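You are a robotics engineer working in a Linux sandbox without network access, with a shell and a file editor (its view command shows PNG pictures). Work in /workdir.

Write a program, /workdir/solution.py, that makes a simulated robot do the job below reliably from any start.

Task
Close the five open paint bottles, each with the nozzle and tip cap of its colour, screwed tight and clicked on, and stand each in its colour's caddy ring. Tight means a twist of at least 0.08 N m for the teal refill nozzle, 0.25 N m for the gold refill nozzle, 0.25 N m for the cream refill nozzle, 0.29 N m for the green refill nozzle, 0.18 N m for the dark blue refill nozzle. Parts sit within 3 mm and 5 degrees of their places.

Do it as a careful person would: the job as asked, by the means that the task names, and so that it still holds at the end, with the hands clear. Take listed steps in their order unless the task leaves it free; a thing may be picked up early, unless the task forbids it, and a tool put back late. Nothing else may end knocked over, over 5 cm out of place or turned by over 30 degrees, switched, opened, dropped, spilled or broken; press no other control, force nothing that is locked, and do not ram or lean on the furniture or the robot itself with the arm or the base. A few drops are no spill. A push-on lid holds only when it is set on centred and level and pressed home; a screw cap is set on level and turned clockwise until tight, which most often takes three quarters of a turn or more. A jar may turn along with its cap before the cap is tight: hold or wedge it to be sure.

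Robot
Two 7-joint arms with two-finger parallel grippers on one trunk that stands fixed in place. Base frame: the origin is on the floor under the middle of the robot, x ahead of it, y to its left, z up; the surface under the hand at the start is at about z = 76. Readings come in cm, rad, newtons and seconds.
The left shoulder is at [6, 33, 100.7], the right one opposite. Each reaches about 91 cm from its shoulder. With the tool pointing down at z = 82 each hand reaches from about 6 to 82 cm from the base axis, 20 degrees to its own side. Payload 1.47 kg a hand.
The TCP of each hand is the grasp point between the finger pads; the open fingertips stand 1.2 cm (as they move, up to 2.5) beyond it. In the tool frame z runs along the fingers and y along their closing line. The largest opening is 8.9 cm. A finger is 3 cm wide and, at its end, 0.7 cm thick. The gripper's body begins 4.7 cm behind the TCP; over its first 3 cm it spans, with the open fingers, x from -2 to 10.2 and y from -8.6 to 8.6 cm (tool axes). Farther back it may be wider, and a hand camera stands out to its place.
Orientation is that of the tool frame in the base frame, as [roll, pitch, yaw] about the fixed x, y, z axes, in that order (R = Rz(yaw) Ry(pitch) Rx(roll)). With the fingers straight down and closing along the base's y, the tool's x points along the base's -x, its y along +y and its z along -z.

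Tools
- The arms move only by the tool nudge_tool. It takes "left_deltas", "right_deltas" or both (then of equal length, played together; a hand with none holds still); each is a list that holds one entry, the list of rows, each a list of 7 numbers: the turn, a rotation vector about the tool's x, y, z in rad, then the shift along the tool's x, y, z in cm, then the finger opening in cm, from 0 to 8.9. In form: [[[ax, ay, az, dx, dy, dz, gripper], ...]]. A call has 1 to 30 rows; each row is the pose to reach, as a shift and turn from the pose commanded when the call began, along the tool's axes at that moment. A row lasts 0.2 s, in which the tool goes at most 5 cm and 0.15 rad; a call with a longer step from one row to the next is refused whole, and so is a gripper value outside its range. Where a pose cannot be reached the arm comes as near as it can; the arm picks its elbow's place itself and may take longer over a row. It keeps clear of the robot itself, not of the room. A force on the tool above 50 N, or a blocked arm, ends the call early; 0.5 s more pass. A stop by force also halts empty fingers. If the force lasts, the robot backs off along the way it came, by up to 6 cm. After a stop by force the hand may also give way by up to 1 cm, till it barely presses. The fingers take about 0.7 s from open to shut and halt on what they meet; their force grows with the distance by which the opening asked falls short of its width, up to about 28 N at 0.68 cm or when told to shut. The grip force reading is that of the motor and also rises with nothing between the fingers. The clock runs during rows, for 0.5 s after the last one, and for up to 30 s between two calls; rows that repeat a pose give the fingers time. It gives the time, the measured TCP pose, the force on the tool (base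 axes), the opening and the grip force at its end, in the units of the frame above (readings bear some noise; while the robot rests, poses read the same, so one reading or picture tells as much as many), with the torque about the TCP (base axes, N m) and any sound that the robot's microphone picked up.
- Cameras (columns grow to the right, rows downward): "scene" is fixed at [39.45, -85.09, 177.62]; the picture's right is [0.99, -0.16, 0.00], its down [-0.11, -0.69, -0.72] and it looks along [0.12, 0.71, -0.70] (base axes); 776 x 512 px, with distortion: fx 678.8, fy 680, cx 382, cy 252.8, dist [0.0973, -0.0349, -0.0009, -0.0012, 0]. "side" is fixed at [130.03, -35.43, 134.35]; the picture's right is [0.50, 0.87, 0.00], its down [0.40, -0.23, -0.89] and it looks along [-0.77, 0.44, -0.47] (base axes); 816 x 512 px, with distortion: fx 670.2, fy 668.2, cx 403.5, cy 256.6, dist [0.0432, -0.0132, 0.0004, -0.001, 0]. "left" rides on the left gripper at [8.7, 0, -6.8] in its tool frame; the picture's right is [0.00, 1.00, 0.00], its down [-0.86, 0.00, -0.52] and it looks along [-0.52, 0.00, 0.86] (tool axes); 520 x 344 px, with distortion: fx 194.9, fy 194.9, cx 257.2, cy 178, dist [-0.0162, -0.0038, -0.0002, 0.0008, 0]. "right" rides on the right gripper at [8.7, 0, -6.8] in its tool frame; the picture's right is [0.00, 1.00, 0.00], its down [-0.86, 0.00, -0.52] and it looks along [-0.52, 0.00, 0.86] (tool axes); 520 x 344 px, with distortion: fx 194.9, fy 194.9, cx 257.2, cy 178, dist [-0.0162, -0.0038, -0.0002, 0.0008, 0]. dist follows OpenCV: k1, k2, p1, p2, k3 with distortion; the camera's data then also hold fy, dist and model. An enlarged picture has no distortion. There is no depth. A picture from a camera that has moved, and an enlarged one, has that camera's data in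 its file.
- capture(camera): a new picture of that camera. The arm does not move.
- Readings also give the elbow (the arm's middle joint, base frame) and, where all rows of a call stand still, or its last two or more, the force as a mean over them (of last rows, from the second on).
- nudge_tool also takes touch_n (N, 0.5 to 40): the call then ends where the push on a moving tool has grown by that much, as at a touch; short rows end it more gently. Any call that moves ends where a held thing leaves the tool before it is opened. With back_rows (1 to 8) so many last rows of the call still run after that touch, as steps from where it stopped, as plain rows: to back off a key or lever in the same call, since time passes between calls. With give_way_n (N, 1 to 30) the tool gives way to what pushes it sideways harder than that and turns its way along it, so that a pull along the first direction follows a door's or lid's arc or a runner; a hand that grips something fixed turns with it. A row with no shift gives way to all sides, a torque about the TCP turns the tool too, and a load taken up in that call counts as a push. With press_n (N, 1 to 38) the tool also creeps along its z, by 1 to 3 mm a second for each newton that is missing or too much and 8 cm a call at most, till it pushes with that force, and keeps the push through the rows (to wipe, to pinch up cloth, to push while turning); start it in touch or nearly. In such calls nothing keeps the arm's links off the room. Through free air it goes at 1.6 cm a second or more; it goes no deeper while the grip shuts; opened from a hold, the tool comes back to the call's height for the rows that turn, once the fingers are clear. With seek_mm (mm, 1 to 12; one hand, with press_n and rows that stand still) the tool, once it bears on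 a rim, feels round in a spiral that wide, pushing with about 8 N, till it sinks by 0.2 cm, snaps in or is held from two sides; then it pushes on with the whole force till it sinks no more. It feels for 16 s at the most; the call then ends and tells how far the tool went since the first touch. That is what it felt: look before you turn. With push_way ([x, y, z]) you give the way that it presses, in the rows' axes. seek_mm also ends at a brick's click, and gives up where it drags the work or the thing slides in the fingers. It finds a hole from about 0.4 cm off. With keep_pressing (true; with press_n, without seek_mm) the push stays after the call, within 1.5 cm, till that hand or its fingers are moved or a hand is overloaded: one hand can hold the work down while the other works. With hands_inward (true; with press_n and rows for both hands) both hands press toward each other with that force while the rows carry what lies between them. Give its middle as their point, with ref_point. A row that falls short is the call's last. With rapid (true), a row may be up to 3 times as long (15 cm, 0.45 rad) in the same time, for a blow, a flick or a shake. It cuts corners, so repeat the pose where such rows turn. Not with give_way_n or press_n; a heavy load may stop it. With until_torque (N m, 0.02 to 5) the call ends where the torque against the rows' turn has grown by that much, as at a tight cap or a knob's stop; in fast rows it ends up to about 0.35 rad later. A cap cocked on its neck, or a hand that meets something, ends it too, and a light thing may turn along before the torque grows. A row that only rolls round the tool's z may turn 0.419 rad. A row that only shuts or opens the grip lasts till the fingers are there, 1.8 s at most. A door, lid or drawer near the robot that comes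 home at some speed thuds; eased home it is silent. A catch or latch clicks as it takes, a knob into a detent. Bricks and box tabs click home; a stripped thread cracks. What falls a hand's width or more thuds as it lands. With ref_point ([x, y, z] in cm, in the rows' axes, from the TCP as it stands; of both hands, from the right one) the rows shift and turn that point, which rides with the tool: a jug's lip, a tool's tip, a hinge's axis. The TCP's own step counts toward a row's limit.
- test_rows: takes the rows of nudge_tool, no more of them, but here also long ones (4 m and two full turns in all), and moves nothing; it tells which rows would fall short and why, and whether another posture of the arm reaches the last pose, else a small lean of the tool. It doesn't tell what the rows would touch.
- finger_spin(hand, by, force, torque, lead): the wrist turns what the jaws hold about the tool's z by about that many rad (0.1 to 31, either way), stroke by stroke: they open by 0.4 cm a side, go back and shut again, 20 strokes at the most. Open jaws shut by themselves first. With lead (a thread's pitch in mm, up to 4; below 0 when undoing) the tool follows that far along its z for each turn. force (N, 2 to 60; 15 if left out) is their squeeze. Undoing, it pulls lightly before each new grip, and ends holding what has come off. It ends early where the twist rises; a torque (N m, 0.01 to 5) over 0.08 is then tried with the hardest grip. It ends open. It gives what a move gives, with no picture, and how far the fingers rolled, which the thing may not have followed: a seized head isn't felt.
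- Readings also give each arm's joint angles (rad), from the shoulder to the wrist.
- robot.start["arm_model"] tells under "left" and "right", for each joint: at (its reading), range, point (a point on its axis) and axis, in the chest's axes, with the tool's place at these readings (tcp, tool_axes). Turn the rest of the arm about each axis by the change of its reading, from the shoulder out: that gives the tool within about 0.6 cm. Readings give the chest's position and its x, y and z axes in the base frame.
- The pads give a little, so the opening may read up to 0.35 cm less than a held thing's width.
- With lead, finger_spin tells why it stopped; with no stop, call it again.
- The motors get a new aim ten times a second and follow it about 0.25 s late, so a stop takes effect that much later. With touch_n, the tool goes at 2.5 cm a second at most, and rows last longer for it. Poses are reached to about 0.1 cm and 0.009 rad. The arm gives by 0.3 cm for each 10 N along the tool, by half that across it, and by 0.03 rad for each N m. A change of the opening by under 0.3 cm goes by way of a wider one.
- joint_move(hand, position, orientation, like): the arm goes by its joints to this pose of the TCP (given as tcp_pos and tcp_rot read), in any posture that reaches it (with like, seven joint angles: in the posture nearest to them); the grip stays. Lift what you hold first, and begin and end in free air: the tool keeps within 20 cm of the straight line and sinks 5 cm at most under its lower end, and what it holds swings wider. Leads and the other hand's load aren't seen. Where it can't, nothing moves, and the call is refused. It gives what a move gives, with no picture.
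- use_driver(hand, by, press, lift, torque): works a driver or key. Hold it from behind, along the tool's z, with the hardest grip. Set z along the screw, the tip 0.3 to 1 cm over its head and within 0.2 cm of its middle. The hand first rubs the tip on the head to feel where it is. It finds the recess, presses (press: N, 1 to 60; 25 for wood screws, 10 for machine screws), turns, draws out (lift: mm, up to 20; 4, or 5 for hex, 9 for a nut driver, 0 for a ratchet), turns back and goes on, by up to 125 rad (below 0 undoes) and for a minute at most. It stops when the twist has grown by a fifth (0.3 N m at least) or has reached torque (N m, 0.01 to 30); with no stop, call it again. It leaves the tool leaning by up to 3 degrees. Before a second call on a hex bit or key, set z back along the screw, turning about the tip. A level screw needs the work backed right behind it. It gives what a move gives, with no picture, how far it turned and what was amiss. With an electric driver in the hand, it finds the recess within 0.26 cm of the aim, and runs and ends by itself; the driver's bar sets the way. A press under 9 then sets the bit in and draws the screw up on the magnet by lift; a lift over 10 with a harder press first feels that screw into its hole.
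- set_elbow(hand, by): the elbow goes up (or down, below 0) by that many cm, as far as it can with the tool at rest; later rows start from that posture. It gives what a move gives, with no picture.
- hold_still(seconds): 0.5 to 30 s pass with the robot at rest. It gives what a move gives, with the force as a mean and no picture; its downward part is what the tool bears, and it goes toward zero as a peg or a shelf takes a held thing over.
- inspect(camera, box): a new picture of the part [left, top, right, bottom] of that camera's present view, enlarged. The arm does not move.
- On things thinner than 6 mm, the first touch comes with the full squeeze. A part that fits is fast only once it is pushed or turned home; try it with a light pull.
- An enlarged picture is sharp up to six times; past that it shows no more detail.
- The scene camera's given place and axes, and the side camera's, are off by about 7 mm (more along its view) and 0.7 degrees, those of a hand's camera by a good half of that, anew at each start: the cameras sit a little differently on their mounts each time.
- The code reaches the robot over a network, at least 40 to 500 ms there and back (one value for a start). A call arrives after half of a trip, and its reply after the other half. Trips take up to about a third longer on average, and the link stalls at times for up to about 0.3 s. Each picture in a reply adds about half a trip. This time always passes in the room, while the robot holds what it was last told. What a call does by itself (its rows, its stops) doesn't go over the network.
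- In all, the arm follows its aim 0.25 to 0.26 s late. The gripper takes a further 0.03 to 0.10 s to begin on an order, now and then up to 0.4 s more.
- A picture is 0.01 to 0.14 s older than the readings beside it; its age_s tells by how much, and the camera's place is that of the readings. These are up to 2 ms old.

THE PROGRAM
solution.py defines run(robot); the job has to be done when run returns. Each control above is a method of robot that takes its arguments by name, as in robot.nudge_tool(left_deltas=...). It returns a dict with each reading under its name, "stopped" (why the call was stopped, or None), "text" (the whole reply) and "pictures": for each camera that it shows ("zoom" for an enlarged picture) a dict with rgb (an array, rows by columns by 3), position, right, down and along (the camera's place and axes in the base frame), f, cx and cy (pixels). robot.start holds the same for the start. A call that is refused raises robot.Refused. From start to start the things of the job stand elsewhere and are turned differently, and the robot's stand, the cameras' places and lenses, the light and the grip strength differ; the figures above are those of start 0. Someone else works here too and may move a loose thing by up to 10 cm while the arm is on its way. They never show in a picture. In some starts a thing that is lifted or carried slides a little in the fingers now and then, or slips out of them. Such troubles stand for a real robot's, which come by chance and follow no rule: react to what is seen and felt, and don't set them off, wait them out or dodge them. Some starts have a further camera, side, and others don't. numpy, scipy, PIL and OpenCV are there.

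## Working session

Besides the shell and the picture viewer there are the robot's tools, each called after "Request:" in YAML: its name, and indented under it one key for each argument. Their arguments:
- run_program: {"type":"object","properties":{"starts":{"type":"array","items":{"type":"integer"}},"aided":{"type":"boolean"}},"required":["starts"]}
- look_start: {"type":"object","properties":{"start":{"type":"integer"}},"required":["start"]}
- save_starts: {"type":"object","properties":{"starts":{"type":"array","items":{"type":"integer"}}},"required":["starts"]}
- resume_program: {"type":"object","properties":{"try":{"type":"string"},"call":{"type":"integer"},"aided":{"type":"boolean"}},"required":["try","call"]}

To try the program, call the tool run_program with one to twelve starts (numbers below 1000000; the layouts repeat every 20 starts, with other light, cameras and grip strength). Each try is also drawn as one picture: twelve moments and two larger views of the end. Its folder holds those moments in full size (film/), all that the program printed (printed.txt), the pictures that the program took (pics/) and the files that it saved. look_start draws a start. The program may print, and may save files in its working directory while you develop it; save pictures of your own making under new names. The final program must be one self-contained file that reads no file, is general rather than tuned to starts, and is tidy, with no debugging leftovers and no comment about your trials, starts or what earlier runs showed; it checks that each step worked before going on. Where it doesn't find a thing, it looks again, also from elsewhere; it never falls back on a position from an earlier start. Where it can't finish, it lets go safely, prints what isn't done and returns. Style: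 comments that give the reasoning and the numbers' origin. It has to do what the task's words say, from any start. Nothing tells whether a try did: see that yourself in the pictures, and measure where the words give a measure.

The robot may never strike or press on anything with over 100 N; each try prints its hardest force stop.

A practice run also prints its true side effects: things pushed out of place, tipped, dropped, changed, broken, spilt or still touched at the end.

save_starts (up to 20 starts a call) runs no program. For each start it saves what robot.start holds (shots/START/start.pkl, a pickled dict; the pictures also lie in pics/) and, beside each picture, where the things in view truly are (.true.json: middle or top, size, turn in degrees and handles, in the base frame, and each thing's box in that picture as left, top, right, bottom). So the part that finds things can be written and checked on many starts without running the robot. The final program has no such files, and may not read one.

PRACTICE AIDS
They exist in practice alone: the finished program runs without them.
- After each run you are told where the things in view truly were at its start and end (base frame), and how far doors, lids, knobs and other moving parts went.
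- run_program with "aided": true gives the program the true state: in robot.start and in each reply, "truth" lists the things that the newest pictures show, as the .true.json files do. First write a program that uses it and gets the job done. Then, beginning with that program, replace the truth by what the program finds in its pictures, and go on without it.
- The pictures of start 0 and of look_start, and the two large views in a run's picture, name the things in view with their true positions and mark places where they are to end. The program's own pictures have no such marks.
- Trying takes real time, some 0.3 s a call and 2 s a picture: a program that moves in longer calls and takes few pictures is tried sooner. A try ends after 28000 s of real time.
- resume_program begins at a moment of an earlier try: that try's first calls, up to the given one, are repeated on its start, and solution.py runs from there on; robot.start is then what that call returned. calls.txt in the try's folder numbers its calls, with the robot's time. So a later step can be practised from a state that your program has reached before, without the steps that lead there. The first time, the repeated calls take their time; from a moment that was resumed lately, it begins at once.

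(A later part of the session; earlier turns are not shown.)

View /workdir/v/a.png

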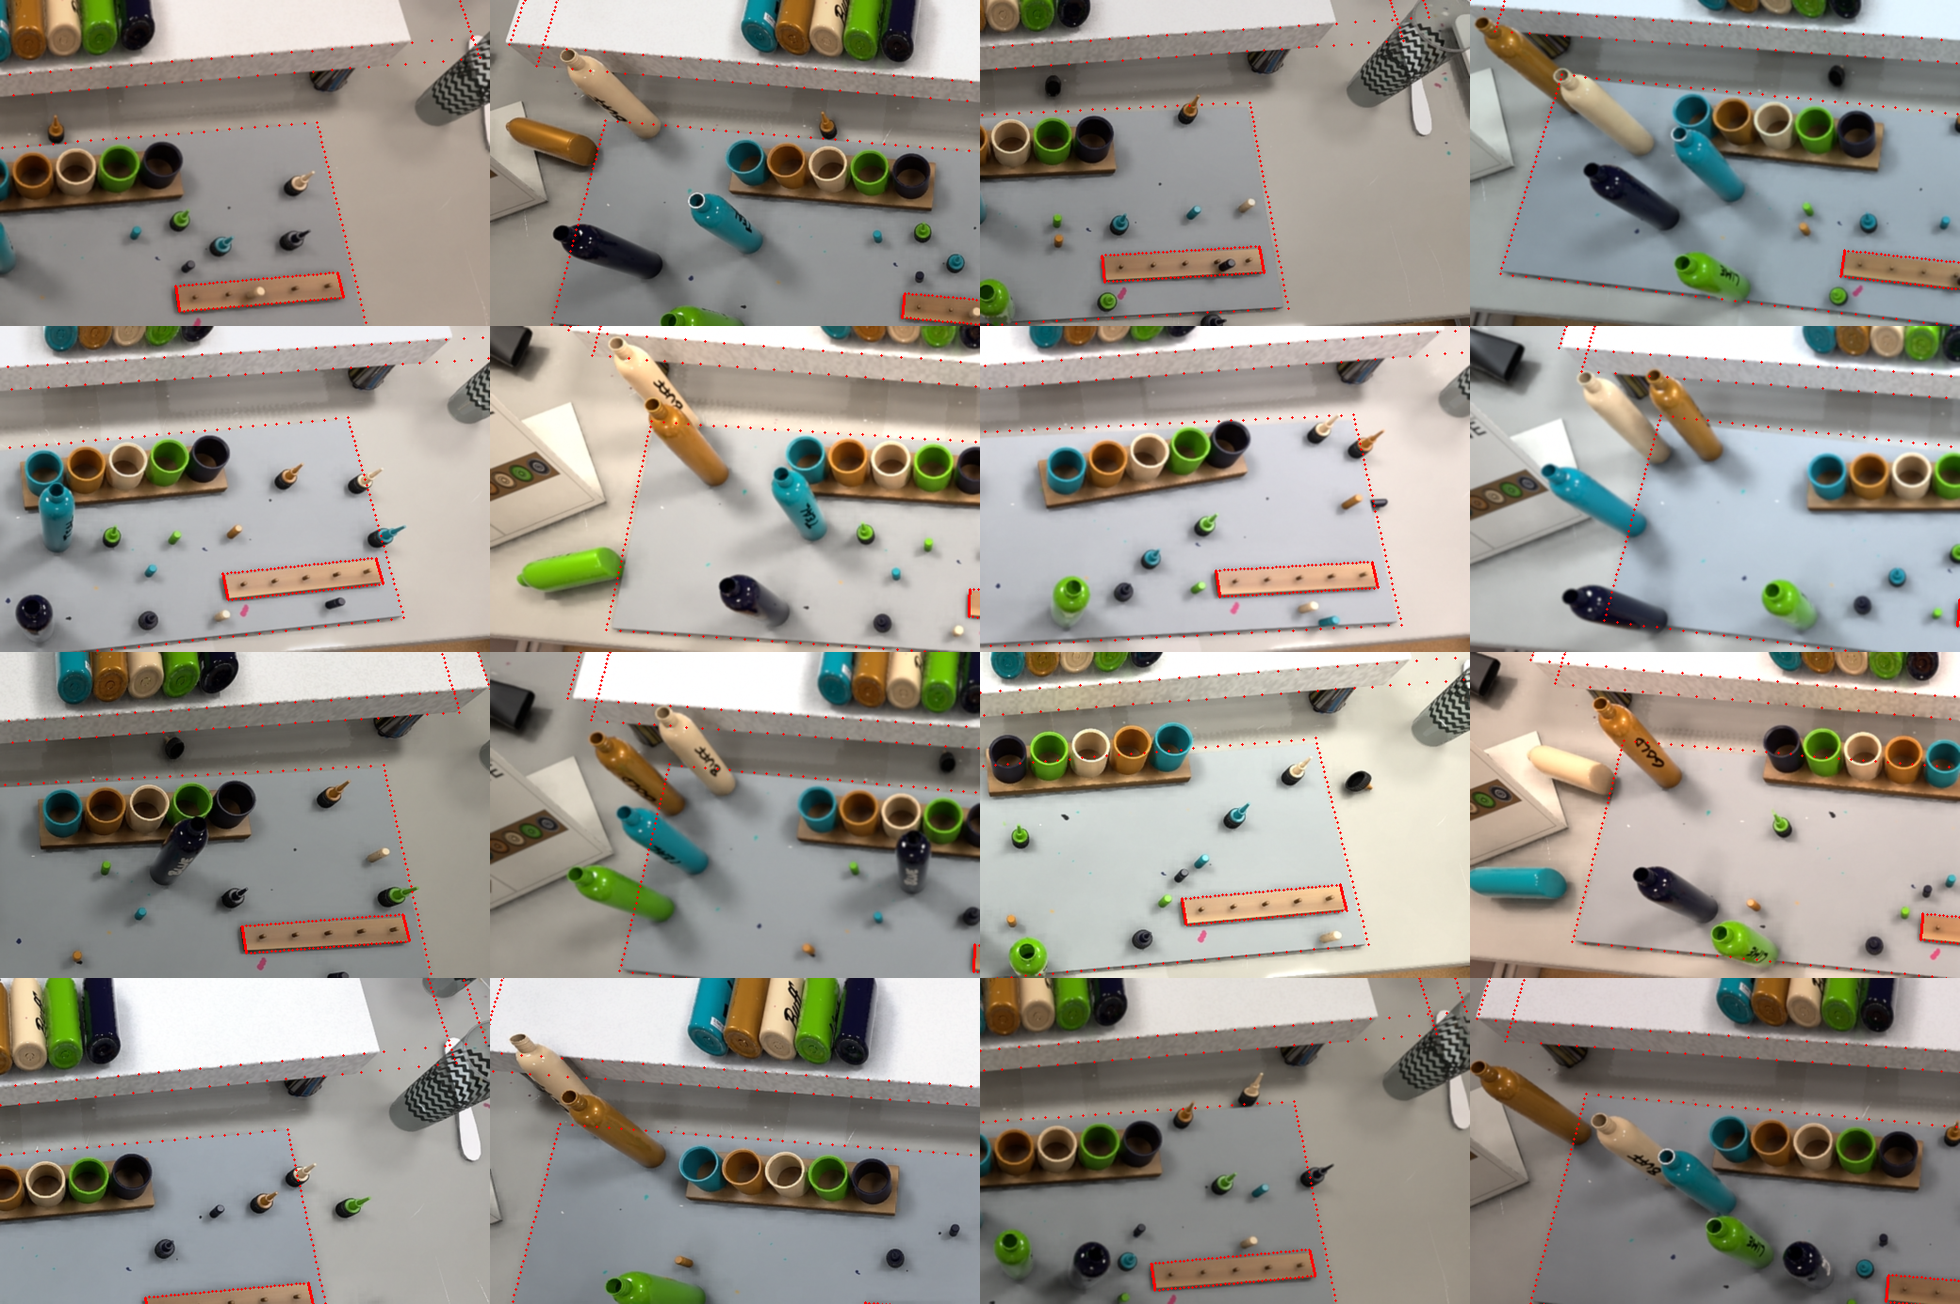

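```bash
cd /workdir && ls -la . src dev && cat src/00_head.py src/10_kin.py
```

```text
.:
total 48
drwxr-xr-x  9 agent agent 4096 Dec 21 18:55 .
drwxr-xr-x 22 root  root  4096 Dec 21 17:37 ..
drwxr-xr-x  2 agent agent 4096 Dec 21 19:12 dev
drwxr-xr-x  2 agent agent 4096 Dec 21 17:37 pics
drwxr-xr-x 35 agent agent 4096 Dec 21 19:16 runs
drwxr-xr-x 22 agent agent 4096 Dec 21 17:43 shots
-rw-r--r--  1 agent agent 7797 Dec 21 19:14 solution.py
drwxr-xr-x  2 agent agent 4096 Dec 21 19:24 src
drwxr-xr-x  3 agent agent 4096 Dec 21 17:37 start0
drwxr-xr-x  2 agent agent 4096 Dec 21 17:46 v

dev:
total 60
drwxr-xr-x 2 agent agent 4096 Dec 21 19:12 .
drwxr-xr-x 9 agent agent 4096 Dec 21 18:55 ..
-rw-r--r-- 1 agent agent  199 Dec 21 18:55 build.py
-rw-r--r-- 1 agent agent  300 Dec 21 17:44 common.py
-rw-r--r-- 1 agent agent  346 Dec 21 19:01 data.py
-rw-r--r-- 1 agent agent 1543 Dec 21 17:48 e2.py
-rw-r--r-- 1 agent agent 1991 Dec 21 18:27 e3.py
-rw-r--r-- 1 agent agent 6297 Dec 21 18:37 e4.py
-rw-r--r-- 1 agent agent 2086 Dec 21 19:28 env.py
-rw-r--r-- 1 agent agent 3484 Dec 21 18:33 exp_base.py
-rw-r--r-- 1 agent agent 1584 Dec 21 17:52 kin0.py
-rw-r--r-- 1 agent agent 1050 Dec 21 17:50 ortho.py
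-rw-r--r-- 1 agent agent 1842 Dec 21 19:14 s1.py
-rw-r--r-- 1 agent agent  729 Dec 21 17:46 tile.py

src:
total 56
drwxr-xr-x 2 agent agent  4096 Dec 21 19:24 .
drwxr-xr-x 9 agent agent  4096 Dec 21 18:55 ..
-rw-r--r-- 1 agent agent   340 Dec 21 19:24 00_head.py
-rw-r--r-- 1 agent agent  5709 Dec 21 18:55 10_kin.py
-rw-r--r-- 1 agent agent  9617 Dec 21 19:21 20_things.py
-rw-r--r-- 1 agent agent 10119 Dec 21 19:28 30_vision.py
-rw-r--r-- 1 agent agent 10395 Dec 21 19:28 40_find.py
import cv2
import numpy as np
from scipy import ndimage
from scipy.optimize import linear_sum_assignment
from scipy.spatial.transform import Rotation

UP = np.array([0., 0., 1.])
HANDS = ('left', 'right')
CAMERA_AT = np.array([8.7, 0, -6.8])
NO_BALLS = np.zeros((0, 4))
COLOURS = ('teal', 'gold', 'cream', 'green', 'dark blue')
TABLE = 76.
# ---------------------------------------------------------------- geometry

def unit(v):
    v = np.asarray(v, float)
    return v / np.maximum(np.linalg.norm(v, axis=-1, keepdims=True), 1e-9)


def norm(v):
    return np.linalg.norm(v, axis=-1)


def apply(R, v):
    return (R @ np.asarray(v, float)[..., None])[..., 0]


def inverse(R):
    return np.swapaxes(R, -1, -2)


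def rotation(w):
    """Rotation matrices of rotation vectors, in any batch shape."""
    w = np.array(w, float)
    return Rotation.from_rotvec(w.reshape(-1, 3)).as_matrix().reshape(w.shape + (3,))


def rotvec(R):
    q = Rotation.from_matrix(np.array(R).reshape(-1, 3, 3))
    return q.as_rotvec().reshape(np.shape(R)[:-1])


def heading(yaw):
    return np.stack([np.cos(yaw), np.sin(yaw), 0 * yaw], -1)


def swing(a, b):
    """The shortest rotation that takes direction a to direction b."""
    c = np.cross(a, b)
    return rotation(unit(c) * np.arctan2(norm(c), np.sum(a * b, -1))[..., None])


def tool_axes(yaw, lean, roll=0.):
    """Tool leaning from straight down toward `yaw`; with no roll its camera is on that side."""
    yaw, lean, roll = (np.asarray(a, float)[..., None] for a in np.broadcast_arrays(yaw, lean, roll))
    return (rotation(UP * yaw) @ rotation([0, -1, 0] * lean) @ np.diag([1., -1, -1])
            @ rotation(UP * roll))


def between(p0, R0, p1, R1, s):
    """Poses at the fractions s of a straight move; s becomes the last batch axis."""
    s = np.asarray(s)[:, None]
    w = rotvec(inverse(R0) @ R1)[..., None, :]
    return (p0[..., None, :] + s * (p1 - p0)[..., None, :], R0[..., None, :, :] @ rotation(s * w))


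class Arm:
    """Kinematics of one arm, from the model that the robot gives; works on batches."""

    def __init__(self, start, hand):
        model = start['arm_model'][hand]
        chest, origin = np.array(start['chest axes']).T, np.array(start['chest position'])
        self.side = 1 if hand == 'left' else -1
        self.at, self.range = np.array(model['at']), np.array(model['range'])
        self.points = np.array(model['point']) @ chest.T + origin
        self.axes = unit(np.array(model['axis']) @ chest.T)
        self.tcp = chest @ model['tcp'] + origin
        self.tool = Rotation.from_matrix(chest @ np.array(model['tool_axes']).T).as_matrix()
        self.skew = np.cross(np.eye(3), self.axes[:, None, :])
        self.shoulder = self.points[0]

    def forward(self, q):
        """TCP, tool axes, and each joint's point and axis."""
        q = np.asarray(q, float)
        R, t = np.broadcast_to(np.eye(3), q.shape[:-1] + (3, 3)), np.zeros(q.shape[:-1] + (3,))
        points, axes = [], []
        for i, K in enumerate(self.skew):
            points.append(R @ self.points[i] + t)
            axes.append(R @ self.axes[i])
            a = (q[..., i] - self.at[i])[..., None, None]
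            R = R @ (np.eye(3) + np.sin(a) * K + (1 - np.cos(a)) * (K @ K))
            t = points[-1] - R @ self.points[i]
        return R @ self.tcp + t, R @ self.tool, np.stack(points, -2), np.stack(axes, -2)

    def _step(self, q, p, R, drift=0.):
        """One least-motion step toward a pose (30 cm count as one radian), and the error before it."""
        tcp, now, points, axes = self.forward(q)
        turn = .5 * np.cross(inverse(now), inverse(R)).sum(-2)
        J = inverse(np.concatenate([np.cross(axes, tcp[..., None, :] - points) / 30, axes], -1))
        error = np.concatenate([(p - tcp) / 30, turn], -1)
        drift = drift + 0 * q
        wanted = (error - apply(J, drift))[..., None]
        dq = drift + (inverse(J) @ np.linalg.solve(J @ inverse(J) + 1e-3 * np.eye(6), wanted))[..., 0]
        dq *= np.minimum(1, .5 / (np.abs(dq).max(-1, keepdims=True) + 1e-9))
        flipped = np.sum(now * R, (-1, -2)) < 0
        return np.clip(q + dq, self.range[:, 0] + .04, self.range[:, 1] - .04), norm(error) + flipped

    def strain(self, q):
        """How awkward a posture is: joints near their ends, the elbow low, inward or stretched."""
        elbow = self.forward(q)[2][..., 3, :] - self.shoulder
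        spare = np.minimum(q - self.range[:, 0], self.range[:, 1] - q)
        return (20 * (np.maximum(.4 - spare, 0) ** 2).sum(-1) + np.maximum(14 - elbow[..., 2], 0) / 8
                + np.maximum(-self.side * elbow[..., 1] - 6, 0) / 15 + 2 * np.maximum(.8 - q[..., 3], 0))

    def postures(self, p, R):
        """Several postures for each pose (last batch axis), and their strain: inf where out of reach."""
        p, R = p[..., None, :], R[..., None, :, :]
        seeds = np.array([[0, .1, 0, 1.7, 0, 1.3, 0], [-.7, .4, .8, 1.8, -.5, 1.2, 0],
                          [-.7, .5, .8, 2.1, -1.7, 1., 0], [.5, .4, -.6, 2.1, 1.7, 1., 0],
                          [0, .3, 0, 1.9, 0, -.3, 0]]) + 0 * p[..., :1]
        out = p - self.shoulder
        seeds[..., 0] -= self.side * np.arctan2(out[..., 1], out[..., 0])
        rest = inverse(self.forward(seeds)[1]) @ R
        seeds[..., 6] = -self.side * np.arctan2(rest[..., 1, 0] - rest[..., 0, 1], rest[..., 0, 0] + rest[..., 1, 1])
        q = seeds = np.clip(seeds, self.range[:, 0] + .4, self.range[:, 1] - .4)
        for i in range(20):
            q, error = self._step(q, p, R, .15 * (seeds - q) * (i < 13))
        return q, np.where(error < .004, self.strain(q), np.inf)

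    def follow(self, q, P, R):
        """The postures along rows of poses, tracked with least joint motion as the arm does it."""
        path, ok = [], True
        for k in range(P.shape[-2]):
            for _ in range(4):
                q, error = self._step(q, P[..., k, :], R[..., k, :, :])
            path.append(q)
            ok = ok & (error < .006)
        return np.stack(path, -2), ok
```

```bash
cd /workdir && cat src/20_things.py src/30_vision.py
```

```text
# ---------------------------------------------------------------- things and the robot's body

class Shape:
    """A solid of revolution, given by its outline (radius, height) from the bottom centre on.

    The first `black` segments are black, the others have the thing's colour. `marks` are heights
    on the axis where that colour is seen from above; `lying` is the axis's tilt when it lies.
    """
    CELL, RIM = .02, 1.

    def __init__(self, outline, marks, lying=90, black=0):
        self.outline = V = np.array(outline, float)
        self.radius, self.height = V.max(0)
        self.marks, self.lying, self.black = np.array(marks), np.radians(lying), black
        along = np.diff(V, axis=0)
        self.normals = N = unit(along[:, ::-1] * [1, -1])
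        circles, sides = [], []
        for j in range(1, len(N)):
            if N[j - 1, 0] * N[j, 1] > N[j - 1, 1] * N[j, 0]:
                count = int(2 * np.pi * V[j, 0] / (.1 + .14 * V[j, 0]))
                circles += [(j, 2 * np.pi * (k + .5) / count) for k in range(count)]
            if N[j, 0] > .1:
                count = int(np.ceil(norm(along[j]) / (.1 + .14 * V[j, 0])))
                sides += [(j, (k + .5) / count, sign) for k in range(count) for sign in (-1, 1)]
        self.circles, self.sides = np.array(circles).T, np.array(sides).T
        filled = np.zeros((int((self.height + 2 * self.RIM) / self.CELL),
                           int((self.radius + self.RIM) / self.CELL)), np.uint8)
        cv2.fillPoly(filled, [np.int32(np.round((V + [0, self.RIM]) / self.CELL))], 1)
        self.field = self.CELL * (ndimage.distance_transform_edt(1 - filled)
                                  - ndimage.distance_transform_edt(filled))

    def distance(self, r, h):
        """Signed distance from the surface."""
        rows, columns = self.field.shape
        i, j = (h + self.RIM) / self.CELL, r / self.CELL
        ci, cj = np.clip(i, 0, rows - 1), np.minimum(j, columns - 1)
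        return self.field[np.int32(ci + .5), np.int32(cj + .5)] + self.CELL * np.hypot(i - ci, j - cj)

    def contour(self, eye):
        """Edges seen from `eye`, which lies in the x-z plane: points, outward directions, blackness."""
        V, N = self.outline, self.normals
        j, angle = self.circles[0].astype(int), self.circles[1]
        out = heading(angle)
        X = out * V[j, :1] + UP * V[j, 1:]
        below, above = (out * N[k, :1] + UP * N[k, 1:] for k in (j - 1, j))
        seen_below, seen_above = (np.sum(n * (eye - X), 1) > 0 for n in (below, above))
        border = seen_below & seen_above & (j == self.black)
        across = unit(np.cross(np.cross(UP, out), X - eye))
        outward = np.where(border[:, None], out, below + above)
        across *= np.sign(np.sum(across * outward, 1))[:, None]
        keep = border | (seen_below != seen_above)
        black = np.where(seen_above, j, j - 1) < self.black

        k, part, sign = self.sides[0].astype(int), self.sides[1], self.sides[2]
        r, h = (V[k] + part[:, None] * (V[k + 1] - V[k])).T
        cos = (r - N[k, 1] / N[k, 0] * (eye[2] - h)) / max(eye[0], 1e-6)
        out, grazed = heading(sign * np.arccos(np.clip(cos, -1, 1))), np.abs(cos) < 1
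        return (np.r_[X[keep], (out * r[:, None] + UP * h[:, None])[grazed]],
                np.r_[across[keep], (out * N[k, :1] + UP * N[k, 1:])[grazed]],
                np.r_[black[keep], (k < self.black)[grazed]])


# Outlines in cm, measured on enlarged side views of the parts.
SHAPES = {
    'bottle': Shape([(0, 0), (2., 0), (2.14, .15), (2.14, 9.3), (2., 10.05), (1.73, 10.58), (1.34, 10.96),
                     (.94, 11.05), (.94, 12.15), (.79, 12.15), (.79, 11), (0, 11)], marks=[1.5, 3, 4.5, 6, 7.5]),
    'nozzle': Shape([(0, 0), (1.28, 0), (1.28, 1.13), (1.24, 1.43), (1.07, 1.53), (.59, 1.55), (.59, 2.57),
                     (.345, 2.6), (.175, 4.2), (0, 4.2)], marks=[1.9, 2.2, 2.5], lying=111, black=4),
    'cap': Shape([(0, 0), (.61, 0), (.61, 2.), (.47, 2.2), (0, 2.2)], marks=[.7, 1.1, 1.5]),
    'ring': Shape([(2.36, 0), (2.74, 0), (2.74, 3.12), (2.38, 3.12), (2.36, 0)], marks=[]),
}


class Thing:
    """A part with whatever sits on it. Its pose is in the base frame, or in the tool frame while held."""

    def __init__(self, kind, colour, foot, axis=UP):
        self.kind, self.colour, self.shape = kind, colour, SHAPES[kind]
        self.foot, self.axis = np.array(foot, float), unit(axis)
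        self.parts = {kind: 0.}
        self.hand = None

    def __str__(self):
        return f'{self.colour} {self.kind}'

    def at(self, h):
        return self.foot + np.multiply.outer(h, self.axis)

    @property
    def height(self):
        return max(h + SHAPES[kind].height for kind, h in self.parts.items())

    @property
    def middle(self):
        return self.at(self.shape.height / 2)

    @property
    def tilt(self):
        return np.degrees(np.arccos(np.clip(self.axis[2], -1, 1)))

    def copy(self, foot=None, axis=None):
        twin = Thing(self.kind, self.colour, self.foot if foot is None else foot,
                     self.axis if axis is None else axis)
        twin.parts, twin.hand = dict(self.parts), self.hand
        return twin

    def distance(self, X):
        X = X - self.foot
        h = X @ self.axis
        r = np.sqrt(np.maximum(np.sum(X * X, -1) - h * h, 0))
        return np.min([SHAPES[kind].distance(r, h - base) for kind, base in self.parts.items()], 0)

    def balls(self):
        """Spheres (x, y, z, radius) that fill the thing."""
        rows = [(*self.at(base + h), r) for kind, base in self.parts.items() for h, r in BALLS[kind]]
        return np.array(rows)

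    def contour(self, eye):
        """The edges that `eye` sees of the thing itself: points, outward directions, blackness."""
        toward = eye - self.foot
        out = unit(toward - (toward @ self.axis) * self.axis + 1e-6 * np.cross(self.axis, [.6, .8, 0]))
        frame = np.array([out, np.cross(self.axis, out), self.axis])
        pieces = []
        for kind, base in self.parts.items():
            X, across, black = SHAPES[kind].contour(frame @ toward - base * UP)
            pieces.append((X @ frame + self.at(base), across @ frame, black))
        X, across, black = (np.concatenate(a) for a in zip(*pieces))
        steps = np.geomspace(.1, self.height, 22)[:, None, None]
        seen = self.distance(X + .03 * across + steps * unit(eye - X)).min(0) > -.025
        return X[seen], across[seen], black[seen]


BALLS = {'bottle': [(2.2, 2.2), (4.4, 2.2), (6.6, 2.2), (8.8, 2.2), (11.3, .95)],
         'nozzle': [(.9, 1.2), (2.1, .6), (3.2, .3), (4., .2)],
         'cap': [(.6, .63), (1.6, .63)],
         'ring': [(1., 2.6)]}


def fingertip(gap):
    """How far the tips stand beyond the TCP: the fingers swing on links 5 cm long."""
    return -2.5 + np.sqrt(25 - (gap / 2 - 1) ** 2)


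def gripper_balls(gap):
    """Spheres that cover the gripper, in the tool frame; the first PAD_BALLS are the two pads."""
    tip, y = fingertip(gap), gap / 2
    pads = [(x, y + .35, tip - z, .36) for x in (-1.25, -.42, .42, 1.25) for z in (.35, 1.1, 1.9, 2.8, 3.7)]
    pads += [(x, y + w, tip - .05, .05) for x in (-1.55, 1.55) for w in (.05, .65)]
    pivot = np.array([0, y + 1, tip - 4.6])
    knuckle = np.array([0, np.interp(gap, [0, 2.5, 5.5, 8.9], [4.6, 5.8, 7., 8.]),
                        np.interp(gap, [0, 2.5, 5.5, 8.9], [-4.4, -4.9, -5.8, -7.2])])
    links = [(x, y + .8, tip - z, .58) for x in (-.3, .3) for z in (1.35, 2.3, 3.3)]
    links += [(x, *(pivot + s * ([0, 1.3, -5.5] - pivot))[1:], .65) for x in (-.8, .8) for s in (0, .35, .7)]
    links += [(*(pivot + s * (knuckle - pivot)), .85) for s in (.33, .66, 1)]
    links += [(*(knuckle + s * ([0, 4, -8.5] - knuckle)), .9) for s in (.33, .66)]
    links += [(.5, 2.7, -7.1, 2.6), (.5, 2.5, -10.2, 3), (0, 1.2, -13.3, 3.7),
              (-4.1, .5, -9.4, 1.7), (-4.1, .5, -11, 1.7)]
    body = [(.5, 0, -7.1, 2.6), (0, 0, -16, 4), (0, 0, -19, 4.2), (5, 0, -11.4, 1.4), (7, 0, -10, 1.3), (9.3, 0, -8.1, 1.9)]
    pads, links, mirror = np.array(pads), np.array(links), [1, -1, 1, 1]
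    return np.r_[pads, pads * mirror, links, links * mirror, body]


PAD_BALLS = 48


def carried(balls, p, R):
    """Spheres given in a tool frame, at a batch of tool poses."""
    centres = p[..., None, :] + balls[..., :3] @ inverse(R)
    return np.concatenate([centres, balls[..., 3:] + 0 * centres[..., :1]], -1)


def arm_balls(arm, q):
    """Spheres that cover the arm's links; the joint housings bulge along the joints' axes."""
    _, _, P, A = arm.forward(q)
    shoulder, upper, elbow, wrist, flange = (P[..., i, :] for i in (0, 2, 3, 4, 6))
    forearm = wrist + A[..., 4, :] * np.sum((elbow - wrist) * A[..., 4, :], -1, keepdims=True)
    balls = [(wrist + s * A[..., 5, :], 5) for s in (-4, 4)] + [(flange, 5), (flange + (wrist - flange) / 2, 5)]
    balls += [(wrist + s * (forearm - wrist), 5.5) for s in (.2, .4, .6, .8)]
    balls += [(elbow + s * A[..., 3, :], 6) for s in (-4, 4)]
    balls += [(shoulder + s * (upper - shoulder), 6.5) for s in (.8, .45, 0)]
    return np.stack([np.concatenate([c, r + 0 * c[..., :1]], -1) for c, r in balls], -2)


def hidden(eye, X, balls):
    """Whether a sphere lies between the eye and each point."""
    rays, centres = X - eye[..., None, :], balls[..., :3] - eye[..., None, :]
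    length = norm(rays)[..., None]
    along = (rays / length) @ inverse(centres)
    room = (balls[..., 3] ** 2 - np.sum(centres ** 2, -1))[..., None, :]
    return ((along ** 2 + room > 0) & (along > 0) & (along < length) & (room < 0)).any(-1)
# ---------------------------------------------------------------- measuring in pictures

def ramp(x, low, high):
    return np.clip((x - low) / (high - low), 0, 1)


def tones(rgb):
    """Log red/green, log blue/green and log brightness; the offset tames noise in the dark."""
    L = np.log(rgb + 10)
    return np.stack([L[..., 0] - L[..., 1], L[..., 2] - L[..., 1], L.mean(-1)], -1)


def likeness(colour, tone):
    """0 to 1: how well tones, taken relative to the grey table, match a colour. Shade and gloss move
    a colour along a ray from grey, so each test is a wedge round that ray."""
    red, blue, light = tone[..., 0], tone[..., 1], tone[..., 2]
    if colour == 'teal':
        return ramp(-red, .2, .5) * ramp(np.abs(blue - .08), .4, .2)
    if colour == 'green':
        return ramp(-blue, .2, .5) * ramp(-red, .06, .22)
    if colour == 'gold':
        return ramp(-blue, .33, .55) * ramp(red, .12, .25) * ramp(-blue - 1.3 * red, -.04, .14)
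    if colour == 'cream':
        return ramp(-blue, .09, .17) * ramp(-blue, .42, .3) * ramp(red, -.02, .05) * ramp(red + .1 * light, .27, .2)
    dark = ramp(-light, .5, 1.) * ramp(red, -.35, -.15)
    return dark * (ramp(blue, -.05, .12) if colour == 'dark blue' else ramp(blue, -.45, -.2))


class PoseError:
    """Shift (cm) and turn (rad) of a camera from where it is said to be, in its own axes."""

    def __init__(self, shift, turn):
        self.value, self.doubt = np.zeros(6), np.r_[shift, turn, turn, turn]


class View:
    """An undistorted picture of a hand's camera, with the robot's state when it was taken."""

    def __init__(self, picture, hand, mount, stance, tools, body, walls):
        self.rgb = cv2.GaussianBlur(np.ascontiguousarray(picture['rgb']), (0, 0), .6)
        self.origin = np.array(picture['position'], float)
        self.axes = Rotation.from_matrix(np.array([picture[k] for k in ('right', 'down', 'along')]).T).as_matrix()
        self.f, self.centre = picture['f'], np.array([picture['cx'], picture['cy']])
        self.size = np.array(self.rgb.shape[1::-1])
        self.hand, self.mount, self.stance, self.tools, self.walls = hand, mount, stance, tools, walls
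        depth = (body[:, :3] - self.origin) @ self.axes[:, 2]
        margin = self.f * (2 * body[:, 3:] + 1) / np.maximum(depth, .01)[:, None]
        self.body = body[(depth > 0) & (np.abs(self.pixels(body[:, :3]) - self.size / 2) < self.size / 2 + margin).all(1)]
        # Exposure and white balance change from picture to picture; table and mat are the grey card.
        tone = tones(np.float32(self.rgb[::5, ::5])).reshape(-1, 3)
        self.grey = np.float32([0, 0, 5.05])
        for width in (.3, .15):
            grey = tone[(np.abs(tone - self.grey) < [width, width, .8]).all(1)]
            if len(grey) > 200:
                self.grey = np.median(grey, 0)

    def camera(self):
        """The camera's place and axes, corrected for the errors of its mount and of the arm's stance."""
        error = self.mount.value + self.stance.value
        return self.origin + self.axes @ error[:3], self.axes @ rotation(error[3:])

    def pixels(self, X):
        eye, axes = self.camera()
        X = (X - eye) @ axes
        return self.centre + self.f * X[..., :2] / np.maximum(X[..., 2:], .01)

    def shows(self, X, balls=NO_BALLS):
        """Whether points are in the picture, and not behind the robot, a wall or one of the spheres."""
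        uv, eye = self.pixels(X), self.camera()[0]
        seen = ((uv > 2) & (uv < self.size - 3)).all(-1)
        seen[seen] = ~hidden(eye, X[seen], np.r_[self.body, balls])
        for wall in self.walls:
            seen &= ~wall.hides(eye, X)
        return seen

    def sample(self, uv):
        return np.float32(cv2.remap(self.rgb, np.float32(uv), None, cv2.INTER_LINEAR, borderMode=cv2.BORDER_REPLICATE))

    def match(self, colour, rgb):
        return likeness(colour, tones(rgb) - self.grey)

    def place(self, thing):
        """The thing in the base frame at the time of the picture, and the axes its pose is given in."""
        p, R = self.tools[thing.hand] if thing.hand else (np.zeros(3), np.eye(3))
        return thing.copy(p + R @ thing.foot, R @ thing.axis), R


class Edges:
    """What one view says about a thing: along each normal of its expected contour, where edges are."""

    def __init__(self, thing, view, reach, others):
        thing, frame = view.place(thing)
        eye, axes = view.camera()
        self.view, self.count = view, 0
        if not (np.abs(view.pixels(thing.at([0, thing.height / 2, thing.height])) / view.size - .5) < .6).all(1).any():
            return
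        X, across, black = thing.contour(eye)
        seen = view.shows(X + .05 * across, others)
        X, across, black = X[seen], across[seen], black[seen]
        self.count, self.share = len(X), seen.mean()
        if not self.count:
            return
        local, normal = (X - eye) @ axes, across @ axes
        gain = view.f / local[:, 2:] / norm(normal[:, :2])[:, None]
        self.scale = view.f / local[:, 2].mean()
        # Pixels along the normal for each cm and rad that the thing, or the camera, moves.
        self.by_thing = gain * np.c_[across @ frame, np.cross(X - thing.middle, across) @ frame]
        self.by_camera = -gain * np.c_[normal, np.cross(local, normal)]
        span = int(reach * self.scale) + 7
        self.offsets = np.arange(-span, span + 1.)
        uv = view.pixels(X)[:, None] + self.offsets[:, None] * unit(normal[:, None, :2])
        rgb = view.sample(uv)
        inside = np.where(black[:, None], view.match('black', rgb), view.match(thing.colour, rgb))
        # Shadows change brightness alone, so a change of hue counts threefold.
        change = np.gradient(rgb, axis=1)
        slope = norm(3 * change - 2 * change.mean(-1, keepdims=True)) + 1e-3
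        peak = (slope / ndimage.maximum_filter1d(slope, 5, axis=1)) ** 4
        within = ndimage.maximum_filter1d(inside, 5, axis=1, origin=2)
        beyond = ndimage.minimum_filter1d(inside, 4, axis=1, origin=-2)
        self.strength = peak * slope ** 2 / (slope ** 2 + 12 ** 2) * (.1 + .9 * within * (1 - .85 * beyond))

    def nearest(self, expected, width):
        """The edge near the expected offset on each normal, and how far to trust it."""
        width = np.hypot(width * self.scale, 1.1)
        weight = self.strength * np.exp(-.5 * ((self.offsets - expected[:, None]) / width) ** 2)
        total = weight.sum(1) + 1e-6
        return weight @ self.offsets / total, total / (total + .4)

    def agreement(self):
        """0 to 1: the share of the contour that has a fitting edge within a millimetre or so."""
        near = np.abs(self.offsets) <= 1.1 + .06 * self.scale
        return self.strength[:, near].max(1).mean()


def fit(things, views, reach, doubt, others=NO_BALLS, errors=()):
    """Move things till their contours and the pictures agree (least squares, coarse to fine).

    `reach` is how far off (cm) the contours may be at first. `doubt` holds the prior's standard
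    deviations for the shift (cm) and the turn (rad), along the axes the things' poses are given in.
    `errors` lists camera pose errors to solve for as well.
    """
    errors = list(dict.fromkeys(errors))
    slot = {error: 6 * (len(things) + i) + np.arange(6) for i, error in enumerate(errors)}
    doubts = np.broadcast_to(doubt, (len(things), 6))
    prior = 1 / np.concatenate([*doubts, *(error.doubt for error in errors)]) ** 2
    total = np.concatenate([0 * doubts.ravel(), *(error.value for error in errors)])
    for reach in (reach, reach / 2.5, reach / 6):
        rows = []
        for i, thing in enumerate(things):
            for view in views:
                edges = Edges(thing, view, reach, others)
                if edges.count > 5:
                    slots = [slot[error] for error in (view.mount, view.stance) if error in slot]
                    rows.append((edges, np.concatenate([6 * i + np.arange(6), *slots]),
                                 np.hstack([edges.by_thing] + [edges.by_camera] * len(slots))))
        step, swell = np.zeros(len(prior)), np.zeros(len(rows))
        for width in reach * np.array([.6, .5, .4, .3, .2, .15]):
            H, g = np.diag(prior), -prior * total
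            for k, (edges, index, J) in enumerate(rows):
                expected = J @ step[index]
                offset, trust = edges.nearest(expected + swell[k], width)
                # Neighbouring edge points err together: 1.5 px each, and 0.4 mm for the outline itself.
                weight = trust / (1.5 ** 2 + (.04 * edges.scale) ** 2)
                # Blur and gloss swell or shrink a whole contour by a little; that says nothing of its pose.
                share = weight / (weight.sum() + 1 / (.3 + .02 * edges.scale) ** 2)
                swell[k] = share @ (offset - expected)
                weighted = (J - share @ J).T * weight
                H[np.ix_(index, index)] += weighted @ J
                g[index] += weighted @ offset
            step = np.linalg.solve(H, g)
        total += step
        for thing, change in zip(things, step.reshape(-1, 6)):
            middle, thing.axis = thing.middle + change[:3], rotation(change[3:]) @ thing.axis
            thing.foot = middle - thing.axis * thing.shape.height / 2
        for error, index in slot.items():
            error.value = total[index]


def rate(thing, views, others=NO_BALLS):
    """How well contour and colour are borne out (0 to 1), and how many views' worth of it is in sight."""
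    scores, shares = [], []
    for view in views:
        edges = Edges(thing, view, 0, others)
        if edges.count > 5 and edges.share > .25:
            marks = view.place(thing)[0].at(thing.shape.marks)
            marks = marks[view.shows(marks, others)]
            colour = view.match(thing.colour, view.sample(view.pixels(marks)[None])).mean() if len(marks) else .8
            scores.append(edges.agreement() * (.3 + .7 * min(1, 1.3 * colour)))
            shares.append(edges.share)
    return (np.average(scores, weights=shares), sum(shares)) if shares else (0., 0.)
```

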